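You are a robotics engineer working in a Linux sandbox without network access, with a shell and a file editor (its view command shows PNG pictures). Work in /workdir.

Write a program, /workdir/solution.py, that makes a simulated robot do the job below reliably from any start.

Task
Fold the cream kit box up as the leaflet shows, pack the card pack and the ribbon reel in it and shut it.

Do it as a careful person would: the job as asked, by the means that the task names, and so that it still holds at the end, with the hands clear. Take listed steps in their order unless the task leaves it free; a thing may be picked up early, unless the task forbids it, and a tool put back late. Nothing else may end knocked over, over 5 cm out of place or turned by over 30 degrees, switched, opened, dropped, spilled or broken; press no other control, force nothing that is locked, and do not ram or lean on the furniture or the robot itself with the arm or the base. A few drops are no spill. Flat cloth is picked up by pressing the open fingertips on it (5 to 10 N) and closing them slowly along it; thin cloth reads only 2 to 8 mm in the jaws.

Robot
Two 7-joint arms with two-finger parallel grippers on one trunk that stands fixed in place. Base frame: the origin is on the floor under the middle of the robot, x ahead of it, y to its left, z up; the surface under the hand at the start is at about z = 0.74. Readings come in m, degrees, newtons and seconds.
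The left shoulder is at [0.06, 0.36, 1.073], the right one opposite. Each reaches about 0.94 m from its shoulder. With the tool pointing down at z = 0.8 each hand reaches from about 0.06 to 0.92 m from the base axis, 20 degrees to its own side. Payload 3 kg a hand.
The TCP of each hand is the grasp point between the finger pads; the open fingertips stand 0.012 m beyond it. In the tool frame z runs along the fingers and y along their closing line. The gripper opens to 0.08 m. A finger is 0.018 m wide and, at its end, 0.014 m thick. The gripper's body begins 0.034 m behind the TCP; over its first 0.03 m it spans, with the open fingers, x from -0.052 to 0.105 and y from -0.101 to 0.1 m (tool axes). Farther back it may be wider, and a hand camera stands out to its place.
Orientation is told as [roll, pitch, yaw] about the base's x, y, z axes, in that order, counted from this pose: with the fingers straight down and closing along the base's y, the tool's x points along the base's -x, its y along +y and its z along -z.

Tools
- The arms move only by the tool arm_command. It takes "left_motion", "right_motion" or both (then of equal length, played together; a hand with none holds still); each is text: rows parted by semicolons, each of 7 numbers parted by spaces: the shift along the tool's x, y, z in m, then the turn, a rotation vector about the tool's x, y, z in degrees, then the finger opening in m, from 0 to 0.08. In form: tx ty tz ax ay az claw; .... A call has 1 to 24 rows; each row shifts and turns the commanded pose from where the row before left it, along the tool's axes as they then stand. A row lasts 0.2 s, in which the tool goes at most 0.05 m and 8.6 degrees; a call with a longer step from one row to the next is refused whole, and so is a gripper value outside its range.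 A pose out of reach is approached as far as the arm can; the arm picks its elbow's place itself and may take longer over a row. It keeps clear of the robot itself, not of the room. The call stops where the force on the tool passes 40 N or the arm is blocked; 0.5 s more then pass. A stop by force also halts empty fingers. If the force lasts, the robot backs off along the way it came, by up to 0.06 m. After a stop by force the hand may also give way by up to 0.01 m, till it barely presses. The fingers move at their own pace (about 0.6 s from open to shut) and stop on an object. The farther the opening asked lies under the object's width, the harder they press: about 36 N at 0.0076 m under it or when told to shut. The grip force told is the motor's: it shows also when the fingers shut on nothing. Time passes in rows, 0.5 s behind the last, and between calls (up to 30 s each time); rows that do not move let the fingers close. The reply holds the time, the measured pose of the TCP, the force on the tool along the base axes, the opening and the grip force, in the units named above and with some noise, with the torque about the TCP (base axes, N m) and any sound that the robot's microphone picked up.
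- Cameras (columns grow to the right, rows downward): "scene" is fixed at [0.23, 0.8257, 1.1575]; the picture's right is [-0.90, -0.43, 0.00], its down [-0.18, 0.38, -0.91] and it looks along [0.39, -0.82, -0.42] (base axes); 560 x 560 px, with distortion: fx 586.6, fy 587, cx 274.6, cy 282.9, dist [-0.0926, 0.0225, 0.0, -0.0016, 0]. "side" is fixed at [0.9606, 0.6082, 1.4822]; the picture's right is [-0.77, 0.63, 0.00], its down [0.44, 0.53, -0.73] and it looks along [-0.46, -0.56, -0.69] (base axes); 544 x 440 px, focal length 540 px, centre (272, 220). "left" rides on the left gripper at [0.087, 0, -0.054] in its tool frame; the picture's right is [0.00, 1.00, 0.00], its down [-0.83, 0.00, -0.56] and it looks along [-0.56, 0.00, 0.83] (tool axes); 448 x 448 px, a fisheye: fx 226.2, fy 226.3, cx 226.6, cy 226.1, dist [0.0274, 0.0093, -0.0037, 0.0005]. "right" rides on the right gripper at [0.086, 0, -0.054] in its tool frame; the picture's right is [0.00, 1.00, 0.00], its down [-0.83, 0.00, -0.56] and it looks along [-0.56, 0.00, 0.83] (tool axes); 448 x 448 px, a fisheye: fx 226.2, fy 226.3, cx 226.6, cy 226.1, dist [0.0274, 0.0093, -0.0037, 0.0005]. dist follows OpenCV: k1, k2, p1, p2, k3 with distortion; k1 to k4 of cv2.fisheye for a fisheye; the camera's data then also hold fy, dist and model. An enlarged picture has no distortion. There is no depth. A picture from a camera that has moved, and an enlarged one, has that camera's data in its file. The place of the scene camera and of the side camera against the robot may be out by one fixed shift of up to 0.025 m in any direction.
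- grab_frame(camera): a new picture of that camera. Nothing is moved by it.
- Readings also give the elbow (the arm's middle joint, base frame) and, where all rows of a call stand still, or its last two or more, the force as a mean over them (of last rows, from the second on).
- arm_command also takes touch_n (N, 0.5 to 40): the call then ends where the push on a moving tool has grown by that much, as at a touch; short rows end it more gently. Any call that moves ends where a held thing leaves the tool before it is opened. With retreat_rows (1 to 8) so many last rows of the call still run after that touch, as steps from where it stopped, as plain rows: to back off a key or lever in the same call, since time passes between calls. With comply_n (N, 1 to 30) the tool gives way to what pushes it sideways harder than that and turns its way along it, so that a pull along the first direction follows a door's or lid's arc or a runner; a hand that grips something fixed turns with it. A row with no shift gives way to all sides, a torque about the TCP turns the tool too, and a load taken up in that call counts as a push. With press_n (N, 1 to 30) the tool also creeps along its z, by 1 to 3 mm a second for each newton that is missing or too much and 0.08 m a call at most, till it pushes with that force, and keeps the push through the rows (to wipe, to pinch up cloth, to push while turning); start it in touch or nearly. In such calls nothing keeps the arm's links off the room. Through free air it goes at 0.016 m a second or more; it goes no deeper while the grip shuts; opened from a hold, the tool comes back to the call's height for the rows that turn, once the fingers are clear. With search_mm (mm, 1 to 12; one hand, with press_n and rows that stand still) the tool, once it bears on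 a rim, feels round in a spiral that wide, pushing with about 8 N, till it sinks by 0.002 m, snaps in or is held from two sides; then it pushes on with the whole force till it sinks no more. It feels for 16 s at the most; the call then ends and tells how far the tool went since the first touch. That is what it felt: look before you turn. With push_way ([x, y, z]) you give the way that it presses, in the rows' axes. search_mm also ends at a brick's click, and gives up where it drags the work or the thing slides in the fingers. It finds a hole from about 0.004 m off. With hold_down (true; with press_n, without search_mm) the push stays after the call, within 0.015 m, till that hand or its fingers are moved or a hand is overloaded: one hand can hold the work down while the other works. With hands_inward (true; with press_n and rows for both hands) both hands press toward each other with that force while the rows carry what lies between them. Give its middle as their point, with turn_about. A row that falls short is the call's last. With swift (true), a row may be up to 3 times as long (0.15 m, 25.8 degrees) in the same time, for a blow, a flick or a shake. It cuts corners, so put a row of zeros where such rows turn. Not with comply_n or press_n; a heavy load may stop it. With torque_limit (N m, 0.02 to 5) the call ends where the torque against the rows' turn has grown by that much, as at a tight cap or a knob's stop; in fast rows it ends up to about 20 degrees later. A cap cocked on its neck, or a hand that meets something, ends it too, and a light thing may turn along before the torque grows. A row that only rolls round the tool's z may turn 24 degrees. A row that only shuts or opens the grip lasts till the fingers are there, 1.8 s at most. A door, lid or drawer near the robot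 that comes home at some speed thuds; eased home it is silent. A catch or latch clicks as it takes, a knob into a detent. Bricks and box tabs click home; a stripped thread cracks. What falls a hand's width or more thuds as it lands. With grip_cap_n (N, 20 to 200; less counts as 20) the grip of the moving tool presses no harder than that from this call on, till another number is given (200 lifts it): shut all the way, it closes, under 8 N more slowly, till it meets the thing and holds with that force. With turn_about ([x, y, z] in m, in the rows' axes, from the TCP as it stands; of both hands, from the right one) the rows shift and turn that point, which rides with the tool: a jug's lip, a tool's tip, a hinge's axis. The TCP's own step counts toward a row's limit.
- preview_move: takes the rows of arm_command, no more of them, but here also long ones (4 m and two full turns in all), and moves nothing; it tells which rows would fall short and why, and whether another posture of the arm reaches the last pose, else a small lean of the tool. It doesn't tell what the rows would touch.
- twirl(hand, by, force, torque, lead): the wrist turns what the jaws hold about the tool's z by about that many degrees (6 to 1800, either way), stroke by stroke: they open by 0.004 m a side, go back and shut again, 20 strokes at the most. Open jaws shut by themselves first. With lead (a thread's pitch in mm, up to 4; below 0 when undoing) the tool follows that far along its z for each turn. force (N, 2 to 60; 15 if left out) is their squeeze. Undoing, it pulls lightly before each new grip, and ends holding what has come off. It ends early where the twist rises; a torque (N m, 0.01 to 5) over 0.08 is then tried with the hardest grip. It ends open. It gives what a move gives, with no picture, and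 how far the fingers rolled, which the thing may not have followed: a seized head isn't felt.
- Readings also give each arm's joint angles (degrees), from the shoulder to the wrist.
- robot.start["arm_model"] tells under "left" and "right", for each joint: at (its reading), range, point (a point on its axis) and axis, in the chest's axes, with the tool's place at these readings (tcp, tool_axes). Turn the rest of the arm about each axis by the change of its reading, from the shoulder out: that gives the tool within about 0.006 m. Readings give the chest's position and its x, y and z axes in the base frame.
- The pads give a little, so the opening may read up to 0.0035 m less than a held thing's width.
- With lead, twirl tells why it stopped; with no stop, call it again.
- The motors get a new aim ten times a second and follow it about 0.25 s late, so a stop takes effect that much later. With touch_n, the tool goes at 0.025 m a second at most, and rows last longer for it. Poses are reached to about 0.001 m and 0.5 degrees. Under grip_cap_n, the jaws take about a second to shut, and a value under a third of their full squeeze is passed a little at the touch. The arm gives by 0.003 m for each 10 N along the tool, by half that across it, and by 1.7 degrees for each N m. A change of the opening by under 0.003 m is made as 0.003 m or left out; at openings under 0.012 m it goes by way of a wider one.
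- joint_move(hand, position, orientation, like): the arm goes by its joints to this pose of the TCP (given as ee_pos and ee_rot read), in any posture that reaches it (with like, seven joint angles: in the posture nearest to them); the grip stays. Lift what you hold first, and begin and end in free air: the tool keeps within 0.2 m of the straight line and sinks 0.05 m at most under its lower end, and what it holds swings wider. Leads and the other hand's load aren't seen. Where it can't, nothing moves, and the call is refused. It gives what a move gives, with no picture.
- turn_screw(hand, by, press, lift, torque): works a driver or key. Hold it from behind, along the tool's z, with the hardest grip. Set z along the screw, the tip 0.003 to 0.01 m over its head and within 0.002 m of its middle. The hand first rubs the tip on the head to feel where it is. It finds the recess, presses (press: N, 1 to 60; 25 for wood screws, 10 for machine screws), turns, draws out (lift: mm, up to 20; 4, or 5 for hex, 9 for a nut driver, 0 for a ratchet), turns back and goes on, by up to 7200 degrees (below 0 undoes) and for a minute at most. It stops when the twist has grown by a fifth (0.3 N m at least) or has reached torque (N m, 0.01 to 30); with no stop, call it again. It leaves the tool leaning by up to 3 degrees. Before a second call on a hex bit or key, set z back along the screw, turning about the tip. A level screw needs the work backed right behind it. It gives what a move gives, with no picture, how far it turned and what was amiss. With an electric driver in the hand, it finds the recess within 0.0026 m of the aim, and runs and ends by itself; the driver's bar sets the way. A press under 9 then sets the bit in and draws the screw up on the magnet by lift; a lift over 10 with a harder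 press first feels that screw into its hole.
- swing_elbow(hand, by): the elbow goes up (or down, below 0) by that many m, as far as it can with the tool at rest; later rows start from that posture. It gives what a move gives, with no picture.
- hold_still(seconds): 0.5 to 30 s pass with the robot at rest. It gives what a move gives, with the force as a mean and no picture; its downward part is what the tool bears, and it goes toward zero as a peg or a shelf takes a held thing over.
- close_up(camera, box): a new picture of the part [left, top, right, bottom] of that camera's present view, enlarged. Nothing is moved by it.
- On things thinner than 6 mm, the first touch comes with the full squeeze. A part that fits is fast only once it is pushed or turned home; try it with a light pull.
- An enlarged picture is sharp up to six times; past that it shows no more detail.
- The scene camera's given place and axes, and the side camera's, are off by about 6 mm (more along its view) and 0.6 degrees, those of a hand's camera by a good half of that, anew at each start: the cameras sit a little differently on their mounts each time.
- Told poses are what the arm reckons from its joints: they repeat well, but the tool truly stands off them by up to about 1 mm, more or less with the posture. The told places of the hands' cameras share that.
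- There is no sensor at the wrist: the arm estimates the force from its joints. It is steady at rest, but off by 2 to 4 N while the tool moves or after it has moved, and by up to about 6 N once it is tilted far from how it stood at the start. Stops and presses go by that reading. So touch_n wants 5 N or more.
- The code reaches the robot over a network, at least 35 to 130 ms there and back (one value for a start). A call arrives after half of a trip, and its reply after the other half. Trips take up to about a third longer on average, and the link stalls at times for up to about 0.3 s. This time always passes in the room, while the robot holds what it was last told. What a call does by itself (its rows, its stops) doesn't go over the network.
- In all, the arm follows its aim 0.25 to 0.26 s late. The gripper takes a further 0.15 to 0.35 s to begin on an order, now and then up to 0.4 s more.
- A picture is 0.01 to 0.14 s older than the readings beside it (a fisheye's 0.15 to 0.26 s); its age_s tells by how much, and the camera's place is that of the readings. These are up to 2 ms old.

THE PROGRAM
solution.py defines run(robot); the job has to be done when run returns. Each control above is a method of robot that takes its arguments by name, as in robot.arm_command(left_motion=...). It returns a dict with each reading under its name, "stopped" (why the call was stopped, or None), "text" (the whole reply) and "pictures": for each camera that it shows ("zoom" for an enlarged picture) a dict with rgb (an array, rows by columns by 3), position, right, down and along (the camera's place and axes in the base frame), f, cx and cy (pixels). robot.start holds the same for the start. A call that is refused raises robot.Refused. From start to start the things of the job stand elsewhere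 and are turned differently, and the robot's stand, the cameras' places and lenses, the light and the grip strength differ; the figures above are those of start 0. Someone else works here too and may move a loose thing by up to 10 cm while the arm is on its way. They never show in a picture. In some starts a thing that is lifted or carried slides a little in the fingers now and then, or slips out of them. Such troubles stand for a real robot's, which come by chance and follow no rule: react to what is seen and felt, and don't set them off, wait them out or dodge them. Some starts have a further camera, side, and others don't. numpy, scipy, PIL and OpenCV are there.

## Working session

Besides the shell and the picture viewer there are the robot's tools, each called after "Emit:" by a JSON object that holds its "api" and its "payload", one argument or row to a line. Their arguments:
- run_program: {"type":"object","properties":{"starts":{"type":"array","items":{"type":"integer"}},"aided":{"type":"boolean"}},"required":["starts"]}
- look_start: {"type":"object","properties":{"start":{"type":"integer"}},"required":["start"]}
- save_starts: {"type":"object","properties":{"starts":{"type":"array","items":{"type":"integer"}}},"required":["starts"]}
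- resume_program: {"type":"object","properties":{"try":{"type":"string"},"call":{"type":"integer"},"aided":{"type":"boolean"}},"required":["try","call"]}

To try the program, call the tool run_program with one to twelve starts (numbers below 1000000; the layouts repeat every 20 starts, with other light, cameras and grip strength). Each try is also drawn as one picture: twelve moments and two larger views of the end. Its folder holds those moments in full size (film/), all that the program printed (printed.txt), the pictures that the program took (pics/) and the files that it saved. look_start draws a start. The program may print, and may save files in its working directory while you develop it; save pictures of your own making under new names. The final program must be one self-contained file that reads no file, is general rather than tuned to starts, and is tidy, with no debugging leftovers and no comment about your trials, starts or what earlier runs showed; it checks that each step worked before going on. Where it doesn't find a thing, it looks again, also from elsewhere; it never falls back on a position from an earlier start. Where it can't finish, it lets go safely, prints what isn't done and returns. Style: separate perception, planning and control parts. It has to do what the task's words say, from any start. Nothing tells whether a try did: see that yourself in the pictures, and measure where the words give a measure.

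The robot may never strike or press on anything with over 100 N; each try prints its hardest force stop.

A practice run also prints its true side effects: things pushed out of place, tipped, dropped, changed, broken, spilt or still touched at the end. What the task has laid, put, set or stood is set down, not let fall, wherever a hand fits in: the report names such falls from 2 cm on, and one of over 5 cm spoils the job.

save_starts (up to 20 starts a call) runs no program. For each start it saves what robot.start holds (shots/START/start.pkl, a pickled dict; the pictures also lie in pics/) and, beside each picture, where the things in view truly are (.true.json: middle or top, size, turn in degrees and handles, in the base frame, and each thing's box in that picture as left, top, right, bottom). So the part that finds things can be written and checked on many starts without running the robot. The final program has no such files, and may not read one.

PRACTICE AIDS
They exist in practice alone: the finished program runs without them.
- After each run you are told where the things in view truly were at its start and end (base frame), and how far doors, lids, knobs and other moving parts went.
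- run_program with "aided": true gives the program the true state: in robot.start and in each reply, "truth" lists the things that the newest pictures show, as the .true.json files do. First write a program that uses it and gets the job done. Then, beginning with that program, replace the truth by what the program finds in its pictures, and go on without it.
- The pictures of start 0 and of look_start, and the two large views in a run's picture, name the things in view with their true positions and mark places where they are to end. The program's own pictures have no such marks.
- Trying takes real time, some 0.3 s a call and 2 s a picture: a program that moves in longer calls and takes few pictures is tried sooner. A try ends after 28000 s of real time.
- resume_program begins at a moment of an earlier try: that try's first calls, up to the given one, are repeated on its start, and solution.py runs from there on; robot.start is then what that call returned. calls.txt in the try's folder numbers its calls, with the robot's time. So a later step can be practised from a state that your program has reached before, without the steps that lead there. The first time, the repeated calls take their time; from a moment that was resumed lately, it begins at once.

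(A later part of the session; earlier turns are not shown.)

```bash
cd /workdir && ls && wc -l src/*.py && cat dev/build.sh && cat src/a_geometry.py
```

```text
dev
pics
runs
shots
solution.py
src
start0
  170 src/a_geometry.py
  444 src/b_perception.py
  323 src/c_planning.py
  207 src/d_arms.py
  493 src/e_job.py
   60 src/x_hook.py
   34 src/y_see.py
   38 src/y_truth.py
 1769 total
#!/bin/bash
# build.sh truth|see|final ["run body"]
cd /workdir/src
case $1 in
 truth) cat a_geometry.py c_planning.py d_arms.py e_job.py x_hook.py y_truth.py > ../solution.py;;
 see) cat a_geometry.py b_perception.py c_planning.py d_arms.py e_job.py x_hook.py y_see.py > ../solution.py;;
 final) cat a_geometry.py b_perception.py c_planning.py d_arms.py e_job.py > ../solution.py; exit;;
esac
printf '%s\n' "${3:-}" "def run(robot):" "    ${2:-practise(robot,Packer)}" >> ../solution.py
"""Folds the cream kit box, packs the card pack and the ribbon reel in it and shuts it.

Card springs back, so every crease is bent past its angle by one hand while the other holds
the box down. The hand cameras follow the box and its creases, and each step is checked.

Lengths are in mm, angles in degrees, forces in N. The box frame has its origin on the table
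under the middle of the base; X runs across the box, away from the robot, and Y toward the lid.
"""
from collections import namedtuple
from contextlib import suppress
from itertools import product

import cv2
import numpy as np
from scipy.optimize import least_squares
from scipy.spatial.transform import Rotation

# ======================================================================================
# Geometry
# ======================================================================================

LEFT, RIGHT = HANDS = ("left", "right")
NEAR, FAR = -1, 1
X, Y, Z = np.eye(3)
DOWN = np.diag([-1.0, 1.0, -1.0])
TABLE_Z = 740.0
SHOULDERS = {LEFT: np.array([60.0, 360, 1073]), RIGHT: np.array([60.0, -360, 1073])}

# The gripper, in its tool frame.
TIP = 12.0
HALF_WIDTH = 9.0
THICKNESS = 14.0
WIDE_OPEN = 80.0

Pose = namedtuple("Pose", "position axes gap")


def vec(*values):
    return np.array(values, float)


def unit(vector):
    return vector / np.maximum(np.linalg.norm(vector, axis=-1, keepdims=True), 1e-9)


def heading(angle):
    return vec(np.cos(np.radians(angle)), np.sin(np.radians(angle)))


def turn(axis, angle):
    return cv2.Rodrigues(np.asarray(axis, float) * np.radians(angle))[0]


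def attitude(yaw, lean_x=0.0, lean_y=0.0):
    """Axes of a downward tool whose top leans toward +X and +Y by the given angles."""
    return turn(X, -lean_y) @ turn(Y, lean_x) @ turn(Z, yaw) @ DOWN


def at(point, axes, gap=None, tool_point=(0, 0, TIP)):
    """The pose that puts a point of the tool at a point in space. No gap: the jaws stay."""
    return Pose(vec(*point) - axes @ vec(*tool_point), axes, gap)


def moved(pose, shift):
    return pose._replace(position=pose.position + shift)


def blend(first, last, count):
    """count evenly spaced values after first, ending with last."""
    return np.linspace(first, last, count + 1)[1:]


class Unfinished(Exception):
    """The job cannot go on."""


# ======================================================================================
# The box: panels of the flat blank and the creases between them
# ======================================================================================

CARD = 3.0
MID = CARD / 2
HALF_X, HALF_Y = 86.5, 66.5
WALL = 53.0
WALL_TOP = 7.0
INNER_WALL = 51.0
TAB = 3.0
EAR_HINGE = 63.3
LID = 123.1
WING_HINGE, WING = 82.0, 44.5
FLAP = 44.3
RIM = MID + WALL
LID_HINGE = HALF_Y + WALL
FLAP_HINGE = LID_HINGE + LID
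INNER_END = -(HALF_Y + WALL + WALL_TOP + INNER_WALL)

Panel = namedtuple("Panel", "parent hinge outward outline")


def part(kind, side):
    return ("far " if side == FAR else "near ") + kind


def blank_panels():
    def whole(half):
        return np.array(half + [(-x, y) for x, y in reversed(half)], float)

    top, inner = -HALF_Y - WALL, -HALF_Y - WALL - WALL_TOP
    panels = {
        "base": Panel(None, None, None, whole([(HALF_X, -HALF_Y), (HALF_X, HALF_Y)])),
        "front wall": Panel("base", -HALF_Y * Y, -Y,
                            whole([(HALF_X, -HALF_Y), (88, -73), (88, top)])),
        "wall top": Panel("front wall", top * Y, -Y, whole([(84, top), (84, inner)])),
        "inner wall": Panel("wall top", inner * Y, -Y, whole([
            (83.7, inner), (81, INNER_END), (65.5, INNER_END), (63.5, INNER_END - TAB),
            (31.5, INNER_END - TAB), (29.5, INNER_END)])),
        "back wall": Panel("base", HALF_Y * Y, Y, whole([(HALF_X, HALF_Y), (HALF_X, LID_HINGE)])),
        "lid": Panel("back wall", LID_HINGE * Y, Y, whole([(82.5, LID_HINGE), (82.5, FLAP_HINGE)])),
        "flap": Panel("lid", FLAP_HINGE * Y, Y, whole([(77, FLAP_HINGE), (65.3, FLAP_HINGE + FLAP)])),
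    }
    side_wall = np.array([(HALF_X, -63.5), (HALF_X + WALL, -63.5), (HALF_X + WALL, 63.5), (HALF_X, 63.5)])
    ear = np.array([(89.5, EAR_HINGE), (137.3, EAR_HINGE), (137.3, 103), (128, 123), (89.5, 123)])
    wing = np.array([(WING_HINGE, 125.5), (90.5, 127.5), (100, 133.5), (108.5, 143), (118, 158),
                     (WING_HINGE + WING, 175), (WING_HINGE + WING, 219), (WING_HINGE, 236)])
    for side in (NEAR, FAR):
        wall = part("side", side)
        panels[wall] = Panel("base", side * HALF_X * X, side * X, side_wall * (side, 1))
        panels[part("front ear", side)] = Panel(wall, -EAR_HINGE * Y, -Y, ear * (side, -1))
        panels[part("back ear", side)] = Panel(wall, EAR_HINGE * Y, Y, ear * (side, 1))
        panels[part("wing", side)] = Panel("lid", side * WING_HINGE * X, side * X, wing * (side, 1))
    return panels


PANELS = blank_panels()
CREASES = [name for name in PANELS if name != "base"]


class Box:
    """Where the box stands and how far each crease is folded."""

    def __init__(self, x, y, yaw, angles=None):
        self.x, self.y, self.yaw = float(x), float(y), float(yaw)
        self.angles = dict(angles or dict.fromkeys(CREASES, 0.0))
        self.place = vec(x, y, yaw)
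        self.origin = vec(x, y, TABLE_Z)
        self.axes = turn(Z, yaw)

    def placed(self, x, y, yaw):
        return Box(x, y, yaw, self.angles)

    def folded(self, angles):
        return Box(self.x, self.y, self.yaw, {**self.angles, **angles})

    def to_world(self, pose):
        return Pose(self.origin + self.axes @ pose.position, self.axes @ pose.axes, pose.gap)

    def from_world(self, pose):
        return Pose((pose.position - self.origin) @ self.axes, self.axes.T @ pose.axes, pose.gap)

    def frames(self):
        """For each panel, the rotation and shift from flat blank to world coordinates."""
        frames = {"base": (self.axes, self.origin)}
        for name in CREASES:
            parent, hinge, outward, _ = PANELS[name]
            axes, shift = frames[parent]
            fold = turn((outward[1], -outward[0], 0), self.angles[name])
            pivot = hinge + MID * Z
            frames[name] = axes @ fold, shift + axes @ (pivot - fold @ pivot)
        return frames
```

```bash
cd /workdir && cat src/b_perception.py
```

```text
# ======================================================================================
# Perception: the hand cameras' pictures
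# ======================================================================================

FIELD_OF_VIEW = 60.0


def hand_blocks(gap):
    """Low and high corners of blocks that enclose a gripper, in its tool frame."""
    fingers = [((-half_x, side * (gap / 2 + out) - half_y, -40), (half_x, side * (gap / 2 + out) + half_y, end))
               for side in (-1, 1) for half_x, out, half_y, end in ((12, 8, 11, 14), (14, 17, 20, -8))]
    return np.array(fingers + [((-56, -105, -250), (25, 105, -31))], float)


def crosses(origin, points, low, high):
    """Whether the line from origin to each point passes through an axis-aligned block."""
    way = points - origin + 1e-9
    first, second = (low - origin) / way, (high - origin) / way
    enter, leave = np.minimum(first, second).max(axis=-1), np.maximum(first, second).min(axis=-1)
    return np.maximum(enter, 0) < np.minimum(leave, 1)


def sample(image, pixels):
    """The image's values at pixel positions of any shape."""
    flat = pixels.reshape(-1, 2).astype(np.float32)
    rows = np.pad(flat, ((0, 256 - len(flat) % 256), (0, 0))).reshape(-1, 256, 2)
    values = cv2.remap(image, rows, None, cv2.INTER_LINEAR, borderMode=cv2.BORDER_REPLICATE)
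    return values.reshape(-1, *image.shape[2:])[:len(flat)].reshape(pixels.shape[:-1] + image.shape[2:])


class View:
    """One picture of a hand camera, with both hands' poses when it was taken."""

    def __init__(self, hand, picture, poses, error):
        self.hand, self.poses, self.trust = hand, poses, 1.0
        self.told_position = 1000 * vec(*picture["position"])
        self.told_axes = np.array([picture[key] for key in ("right", "down", "along")], float).T
        self.focal, self.centre = vec(picture["f"], picture["fy"]), vec(picture["cx"], picture["cy"])
        self.distortion = picture["dist"]
        self.rgb = cv2.GaussianBlur(np.asarray(picture["rgb"], np.float32), (0, 0), 0.6)
        self.blue = np.ascontiguousarray(self.rgb[..., 2])
        self.mount(error)

    def mount(self, error):
        """Corrects the camera's told place by a shift and a turn along its own axes."""
        self.position = self.told_position + self.told_axes @ error[:3]
        self.axes = self.told_axes @ turn(error[3:], 1)

    def project(self, points):
        local = (points - self.position) @ self.axes
        aside = np.maximum(np.hypot(local[..., 0], local[..., 1]), 1e-9)
        angle = np.minimum(np.arctan2(aside, local[..., 2]), 1.4)
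        bent = angle * (1 + sum(k * angle ** (2 * power + 2) for power, k in enumerate(self.distortion)))
        return self.centre + self.focal * local[..., :2] * (bent / aside)[..., None]

    def sees(self, points):
        """Whether points lie within the picture and clear of both hands."""
        pixels = self.project(points)
        seen = unit(points - self.position) @ self.axes[:, 2] > heading(FIELD_OF_VIEW)[0]
        seen &= np.all((pixels > 6) & (pixels < vec(*self.blue.shape[::-1]) - 7), axis=-1)
        for position, axes, gap in self.poses.values():
            origin, local = (self.position - position) @ axes, (points - position) @ axes
            for low, high in hand_blocks(gap):
                seen &= ~crosses(origin, local, low, high)
        return seen

    def colours(self, points):
        """The logarithms of red, green and blue at points; NaN where they are out of sight."""
        return np.where(self.sees(points), np.moveaxis(np.log(sample(self.rgb, self.project(points)) + 4), -1, 0),
                        np.nan)


def level_grid(centre, count, cell):
    """A level square of points round centre, count cells to each side."""
    steps = np.arange(-count, count + 1) * cell
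    return centre + steps[:, None, None] * X + steps[:, None] * Y


# ======================================================================================
# Perception: fitting the box's edges to the pictures
# ======================================================================================

NAMES = list(PANELS)
LABEL_CORNER = vec(-150, -190)

# Relative brightness, in blue, of what meets at an edge.
CUT_TONE, TABLE_TONE = -0.15, 0.25


def panel_labels():
    """The flat blank as a map of panel numbers, 1 mm a cell; -1 beside it."""
    labels = np.full((490, 300), -1, np.int32)
    for number, panel in enumerate(PANELS.values()):
        cv2.fillPoly(labels, [np.int32((panel.outline - LABEL_CORNER) * 8)], number, shift=3)
    return labels


LABELS = panel_labels()


def panel_at(points):
    cells = np.clip(np.round(points - LABEL_CORNER), 0, vec(*LABELS.shape[::-1]) - 1).astype(int)
    return LABELS[cells[..., 1], cells[..., 0]]


def border_samples(spacing=7.0):
    """Points on the panels' borders: place, outward way, panel, and the panel joined there or -1."""
    rows = []
    for number, panel in enumerate(PANELS.values()):
        for first, last in zip(panel.outline, np.roll(panel.outline, -1, axis=0)):
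            count, outward = int(np.linalg.norm(last - first) / spacing), unit(last - first)[::-1] * (1, -1)
            for point in first + np.outer((np.arange(count) + 0.5) / count, last - first):
                way = outward if panel_at(point - 2 * outward) == number else -outward
                other = panel_at(point + 2 * way)
                joined = other >= 0 and PANELS[NAMES[max(number, other)]].parent == NAMES[min(number, other)]
                rows.append(((*point, MID), (*way, 0), number, other if joined else -1))
    return [np.array(column) for column in zip(*rows)]


BORDER, OUTWARD, OWNER, JOINED = border_samples()


def stacked_frames(box):
    axes, shifts = zip(*box.frames().values())
    return np.array(axes), np.array(shifts)


def carried(axes, vectors):
    return np.einsum("nij,nj->ni", axes, vectors)


def first_hits(axes, shifts, origin, points):
    """The first panel on the ray from origin through each point (-1: none), and how far off it is."""
    starts = np.einsum("pji,pj->pi", axes, origin - shifts)[:, None]
    ways = unit(points - origin) @ axes + 1e-9
    distance = (np.where(starts[..., 2] > MID, CARD, 0) - starts[..., 2]) / ways[..., 2]
    within = panel_at(starts[..., :2] + distance[..., None] * ways[..., :2]) == np.arange(len(axes))[:, None]
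    distance = np.where(within & (distance > 0), distance, np.inf)
    return np.where(np.isfinite(distance.min(axis=0)), distance.argmin(axis=0), -1), distance.min(axis=0)


class Edges:
    """The stretches of panel borders that a view should show, and how each should look.

    Across a border lie the panel's face, its dark cut edge if that is in sight, and the
    background. Faces are bright where they look up and dim where they stand.
    """

    def __init__(self, view, box):
        axes, shifts = stacked_frames(box)
        facing = np.sign(np.einsum("pj,pj->p", axes[:, :, 2], view.position - shifts) - MID + 1e-9)
        tones = np.r_[np.interp(facing * axes[:, 2, 2], (0.1, 0.75), (0.1, 1.0)), TABLE_TONE]
        folds = np.clip([0, *box.angles.values()], 0, 100)[np.maximum(OWNER, JOINED)] * (JOINED >= 0)
        flat = BORDER + MID * facing[OWNER, None] * (Z - np.tan(np.radians(folds / 2))[:, None] * OUTWARD)

        points = carried(axes[OWNER], flat) + shifts[OWNER]
        across = facing[OWNER, None] * unit(np.cross(points - view.position,
                                                     carried(axes[OWNER], np.cross(Z, OUTWARD))))
        cut = np.maximum(-CARD * facing[OWNER] * (axes[OWNER, :, 2] * across).sum(axis=1), 0) * (JOINED < 0)
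        pixels = view.project(points)
        normals = view.project(points + across) - pixels
        scale = np.maximum(np.linalg.norm(normals, axis=1), 1e-3)

        clear, heights = view.sees(points), []
        for offset, neighbour in ((-2 / scale, OWNER), (cut + 2 / scale, JOINED)):
            hit, distance = first_hits(axes, shifts, view.position, points + offset[:, None] * across)
            clear &= (hit == OWNER) | (hit == neighbour) | (distance > np.linalg.norm(points - view.position, axis=1))
            heights.append(tones[hit] - CUT_TONE)
        fall, rise = heights
        contrast = np.sqrt(np.abs(fall ** 2 + rise ** 2 - 2 * fall * rise * np.exp(-(cut * scale / 2.4) ** 2)))
        use = clear & (contrast > 0.33)

        self.view, self.owner, self.flat = view, OWNER[use], flat[use]
        self.pixels, self.normals, self.cut = pixels[use], unit(normals[use]), (cut * scale)[use]
        self.fall, self.rise = fall[use] / contrast[use], rise[use] / contrast[use]
        self.spread = np.hypot(0.8, 0.6 * scale[use])
        self.reach = self.offsets = self.strengths = None

    def match(self, reach):
        """Finds each edge within reach pixels along its normal, and its strength from 0 to 1."""
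        self.reach, steps = reach, np.arange(-reach - 1.0, reach + 1.1, 0.5)
        sideways = np.arange(-3, 3.1, 1.5)[:, None, None, None] * (self.normals[:, None, ::-1] * (1, -1))

        def profile(start):
            line = self.pixels[:, None] + (start[:, None] + steps)[..., None] * self.normals[:, None]
            return sample(self.view.blue, line + sideways).mean(axis=0)

        near, far = profile(0 * self.cut), profile(self.cut)
        response = (self.rise[:, None] * (far[:, 3:] - far[:, :-3]) - self.fall[:, None] * (near[:, 3:] - near[:, :-3]))
        response /= (near + far).mean(axis=1, keepdims=True) / 2 + 12
        steps = steps[3:] - 0.75
        inner = response[:, 1:-1]
        peaks = np.where((inner >= response[:, :-2]) & (inner >= response[:, 2:]), inner, 0)
        rows, best = np.arange(len(peaks)), np.argmax(peaks * (1 - 0.5 * (steps[1:-1] / reach) ** 2), axis=1)
        before, peak, after = (response[rows, best + k] for k in range(3))
        self.offsets = steps[best + 1] + np.clip(0.25 * (after - before) / (2 * peak - before - after + 1e-6), -1, 1)
        self.strengths = np.clip((peaks[rows, best] - 0.04) / 0.1, 0, 1)
        return self

    def misses(self, axes, shifts):
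        """How far the box with these frames lies off the edges that were found; large misses count less."""
        pixels = self.view.project(carried(axes[self.owner], self.flat) + shifts[self.owner])
        misses = self.strengths * (((pixels - self.pixels) * self.normals).sum(axis=1) - self.offsets) / self.spread
        return self.view.trust * np.sign(misses) * self.reach / 4 * np.sqrt(np.log1p((4 * misses / self.reach) ** 2))


def support(views, box):
    """For each expected stretch of edge, from 0 to 1, how well the pictures bear it out."""
    found = [Edges(view, box).match(4) for view in views]
    return np.concatenate([edges.strengths * np.exp(-(edges.offsets / edges.spread / 2) ** 2) for edges in found])


def merit(views, box):
    return (support(views, box) - 0.3).sum()


def borne_out(views, box, least):
    values = support(views, box)
    return len(values) >= 30 and values.mean() > least


def refine(views, box, reaches, creases=()):
    """Fits the box's place and the named creases to the edges found near it."""
    def varied(change):
        bent = start.folded({name: start.angles[name] + bend for name, bend in zip(creases, change[3:])})
        return bent.placed(*(start.place + change[:3]))

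    def residuals(change):
        frames = stacked_frames(varied(change))
        return np.concatenate([edges.misses(*frames) for edges in found] + [change / spread])

    start, spread = box, np.r_[3, 3, 1, np.full(len(creases), 3)]
    change = np.zeros(len(spread))
    for reach in reaches:
        found = [Edges(view, box).match(reach) for view in views]
        change = least_squares(residuals, change, x_scale=spread, max_nfev=8).x
        box = varied(change)
    return box


def scan_crease(views, box, name):
    """The box with this crease at another angle, if the pictures bear that out clearly better."""
    best = max((box.folded({name: angle}) for angle in range(-16, 97, 4)), key=lambda trial: merit(views, trial))
    return best if merit(views, best) > merit(views, box) + 5 else box


def measure(views, box, usual):
    """The box near its last place, with the creases that were to go to their usual angles."""
    trials = [box.folded(usual), box] if usual else [box]
    box = max((refine(views, trial, (8, 4)) for trial in trials), key=lambda trial: merit(views, trial))
    box = refine(views, box, (4,), list(usual))
    for name in CREASES:
        if name in usual:
            box = scan_crease(views, box, name)
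    return refine(views, box, (5, 4), list(usual))


def search(views, box, reach, turns):
    """Three likely places near the box's, where its upturned faces are brighter than their surroundings."""
    axes, shifts = stacked_frames(box.placed(0, 0, 0))
    level = np.abs(axes[:, 2, 2]) > 0.6
    use = level[OWNER] & ((JOINED < 0) | ~level[JOINED])
    pairs = np.array([carried(axes[OWNER], BORDER + way * OUTWARD) + shifts[OWNER] for way in (-10, 10)])[:, use]
    heights, layers = np.unique(np.round((pairs[0, :, 2] - TABLE_Z) / 12) * 12, return_inverse=True)
    cell, margin, count = 7.0, 45, int(reach / 7)
    grid = level_grid(box.origin, count + margin, cell)
    maps = np.array([[view.colours(grid + height * Z)[2] for view in views] for height in heights], np.float32)
    windows = np.lib.stride_tricks.sliding_window_view(maps, (2 * count + 1,) * 2, axis=(2, 3))
    yaws, scores = box.yaw + np.arange(-turns, turns + 1, 3), []
    for yaw in yaws:
        inside, outside = (windows[layers, :, cells[:, 0], cells[:, 1]]
                           for cells in np.round(pairs @ turn(Z, yaw).T / cell).astype(int) + margin)
        scores.append(np.nansum(np.clip(inside - outside, -0.7, 0.7), axis=(0, 1)))
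    scores, places = np.array(scores), []
    for _ in range(3):
        best = np.unravel_index(np.argmax(scores), scores.shape)
        places.append(box.placed(*grid[margin + best[1], margin + best[2], :2], yaws[best[0]]))
        scores[tuple(slice(max(index - 2, 0), index + 3) for index in best)] = -np.inf
    return [refine(views, place, (12, 7, 4)) for place in places]


def fit_mounts(views, box):
    """Each hand camera's error of mounting, and the flat blank's place, from several views of it."""
    def apply(values):
        errors = dict(zip(HANDS, values[3:].reshape(2, 6)))
        for view in views:
            view.mount(errors[view.hand])
        return errors, box.placed(*(box.place + values[:3]))

    def residuals(values):
        frames = stacked_frames(apply(values)[1])
        return np.concatenate([edges.misses(*frames) for edges in found] + [3 * values / spread])

    spread = np.r_[50, 50, 20, np.tile((2.5, 2.5, 2.5, 0.3, 0.3, 0.3), 2)]
    values = np.zeros(len(spread))
    for reach in (14, 8, 4, 3):
        found = [Edges(view, apply(values)[1]).match(reach) for view in views]
        values = least_squares(residuals, values, x_scale=spread, max_nfev=10).x
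    return apply(values)


# ======================================================================================
# Perception: the table and the goods
# ======================================================================================

def mean_of_seen(values, axis):
    return np.nansum(values, axis) / np.maximum(np.isfinite(values).sum(axis), 1)


def distance_to(mask, cell):
    return cell * cv2.distanceTransform(np.uint8(~mask), cv2.DIST_L2, 5)


class Table:
    """A map of the table: its near edge, and whatever lies on it beside the blank."""

    CELL = 3.0

    def __init__(self, views, box):
        grid = level_grid(vec(560, 60, TABLE_Z), 150, self.CELL)
        self.corner = grid[0, 0, :2]
        x, y = grid[:, 0, 0], grid[0, :, 1]
        beside = distance_to(panel_at(((grid - box.origin) @ box.axes)[..., :2]) >= 0, self.CELL)
        colours = np.array([view.colours(grid) for view in views])
        colours[..., beside < 9] = np.nan
        colours -= np.ma.median(np.ma.masked_invalid(colours[..., beside < 60]), axis=2).filled(0)[..., None, None]

        shade = np.clip(colours[:, 0][..., np.abs(y - box.y) < 300], -1, 0)
        steps = mean_of_seen(shade[:, 2:] - shade[:, :-2], (0, 2))
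        self.near_edge = x[1 + np.argmax(steps * (x[1:-1] < box.x))]

        red, green, _ = mean_of_seen(colours, 0)
        paleness = cv2.GaussianBlur(1.15 * green - red, (0, 0), 0.8)
        on_top = (grid[..., 0] > self.near_edge + 9) & (beside >= 9)
        wood = on_top & (beside < 120) & (np.abs(paleness) < 0.1)
        terms = np.concatenate([grid[..., :2], np.ones(beside.shape + (1,))], axis=-1)
        paleness -= terms @ np.linalg.lstsq(terms[wood], paleness[wood], rcond=None)[0]
        taken = np.uint8(on_top & ((paleness > 0.1) | (paleness < -0.2)))
        taken = cv2.morphologyEx(taken, cv2.MORPH_OPEN, np.ones((3, 3)))
        _, blobs, stats, _ = cv2.connectedComponentsWithStats(taken)
        taken &= stats[blobs, cv2.CC_STAT_AREA] > 120
        taken = cv2.morphologyEx(taken, cv2.MORPH_CLOSE, np.ones((21, 21))) > 0
        self.distance = np.minimum(distance_to(taken, self.CELL), 100) - distance_to(~taken, self.CELL)

    def room(self, points):
        """The distance from points (x, y) to the nearest thing; negative within one."""
        return sample(self.distance, ((points - self.corner) / self.CELL)[..., ::-1])


Goods = namedtuple("Goods", "width tint mark")
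Thing = namedtuple("Thing", "top yaw misfit")

# Each is known by the mark in the middle of its top: a pink band, a teal disc.
GOODS = {"card pack": Goods(55.0, vec(1, -2, 1), vec(28, 54)),
         "ribbon reel": Goods(52.0, vec(-1, 1, 0) / 2.5, vec(44, 44))}
GOODS_HEIGHT = 16.0
BOARD = 8.0


def find_marks(view, name, around, reach):
    """Patches of that thing's colour and size on the level plane round a point.

    The yaw is that of a hand which closes along the patch's length.
    """
    cell = max(0.6, reach / 220)
    grid = level_grid(around, int(reach / cell), cell)
    colours = view.colours(grid)
    seen = np.isfinite(colours[0])
    if not seen.any():
        return
    colours = np.nan_to_num(colours - np.median(colours[:, seen], axis=1)[:, None, None])
    tint = np.tensordot(GOODS[name].tint, colours, 1) * (colours[2] > -0.9)
    for least in (0.12, 0.17, 0.23, 0.3):
        mask = np.uint8(cv2.GaussianBlur(np.float32(tint > least), (0, 0), 3 / cell) > 0.5)
        for contour in cv2.findContours(mask, cv2.RETR_EXTERNAL, cv2.CHAIN_APPROX_NONE)[0]:
            _, size, _ = cv2.minAreaRect(contour)
            misfit = np.linalg.norm(np.sort(size) * cell / GOODS[name].mark - 1)
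            if misfit < 0.3:
                m = cv2.moments(contour)
                top = grid[0, 0] + cell * vec(m["m01"], m["m10"], 0) / m["m00"]
                length = np.degrees(np.arctan2(2 * m["mu11"], m["mu02"] - m["mu20"])) / 2
                yield Thing(top, (length - 30) % 180 - 60 if name == "card pack" else 0.0, misfit)


class Eyes:
    """Takes pictures with the hand cameras and tells what they show."""

    def __init__(self, robot, arms):
        self.robot, self.arms = robot, arms
        self.errors = dict.fromkeys(HANDS, np.zeros(6))
        self.survey, self.latest = [], []

    def views(self, hands=HANDS):
        poses = {hand: self.arms.pose(hand) for hand in HANDS}
        self.latest = [View(hand, self.robot.grab_frame(camera=hand)["pictures"][hand], poses, self.errors[hand])
                       for hand in hands]
        return self.latest

    def find_blank(self):
        views = self.survey = self.views()
        box = max(search(views, Box(540, 90, 0), 240, 60), key=lambda trial: merit(views, trial))
        return box if borne_out(views, box, 0.45) else None

    def add_views(self):
        self.survey = self.survey + self.views()

    def calibrate(self, box):
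        """Corrects the cameras' places by the survey's views; None if these do not agree."""
        errors, box = fit_mounts(self.survey, box)
        if not all(borne_out(self.survey[first:first + 2], box, 0.7) for first in range(0, len(self.survey), 2)):
            return None
        self.errors = errors
        return box

    def map_table(self, box):
        return Table(self.survey, box)

    def follow(self, box, usual, holder):
        """The box, if it is still about where it was. A hand that presses down carries its camera less truly."""
        views = self.views()
        for view in views:
            view.trust = 0.4 if view.hand == holder else 1.0
        box = measure(views, box, usual)
        return box if borne_out(views, box, 0.5) else None

    def find_box(self, box, usual):
        """The box, even if it has been moved."""
        views = self.views()
        trials = [measure(views, box, usual)]
        if not borne_out(views, trials[0], 0.75):
            places = search(views, box, 140, 36) + search(views, box.folded(usual), 140, 36)
            trials.append(measure(views, max(places, key=lambda trial: merit(views, trial)), usual))
        box = max(trials, key=lambda trial: merit(views, trial))
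        return box if borne_out(views, box, 0.55) else None

    def find_thing(self, name, around, reach):
        """That thing, as the latest views show it with its top at the height of around."""
        marks = [mark for view in self.latest for mark in find_marks(view, name, around, reach)]
        if not marks:
            return None
        best = min(marks, key=lambda mark: mark.misfit)
        alike = [mark.top for mark in marks if np.linalg.norm(mark.top - best.top) < 8]
        return best._replace(top=np.median(alike, axis=0))
```

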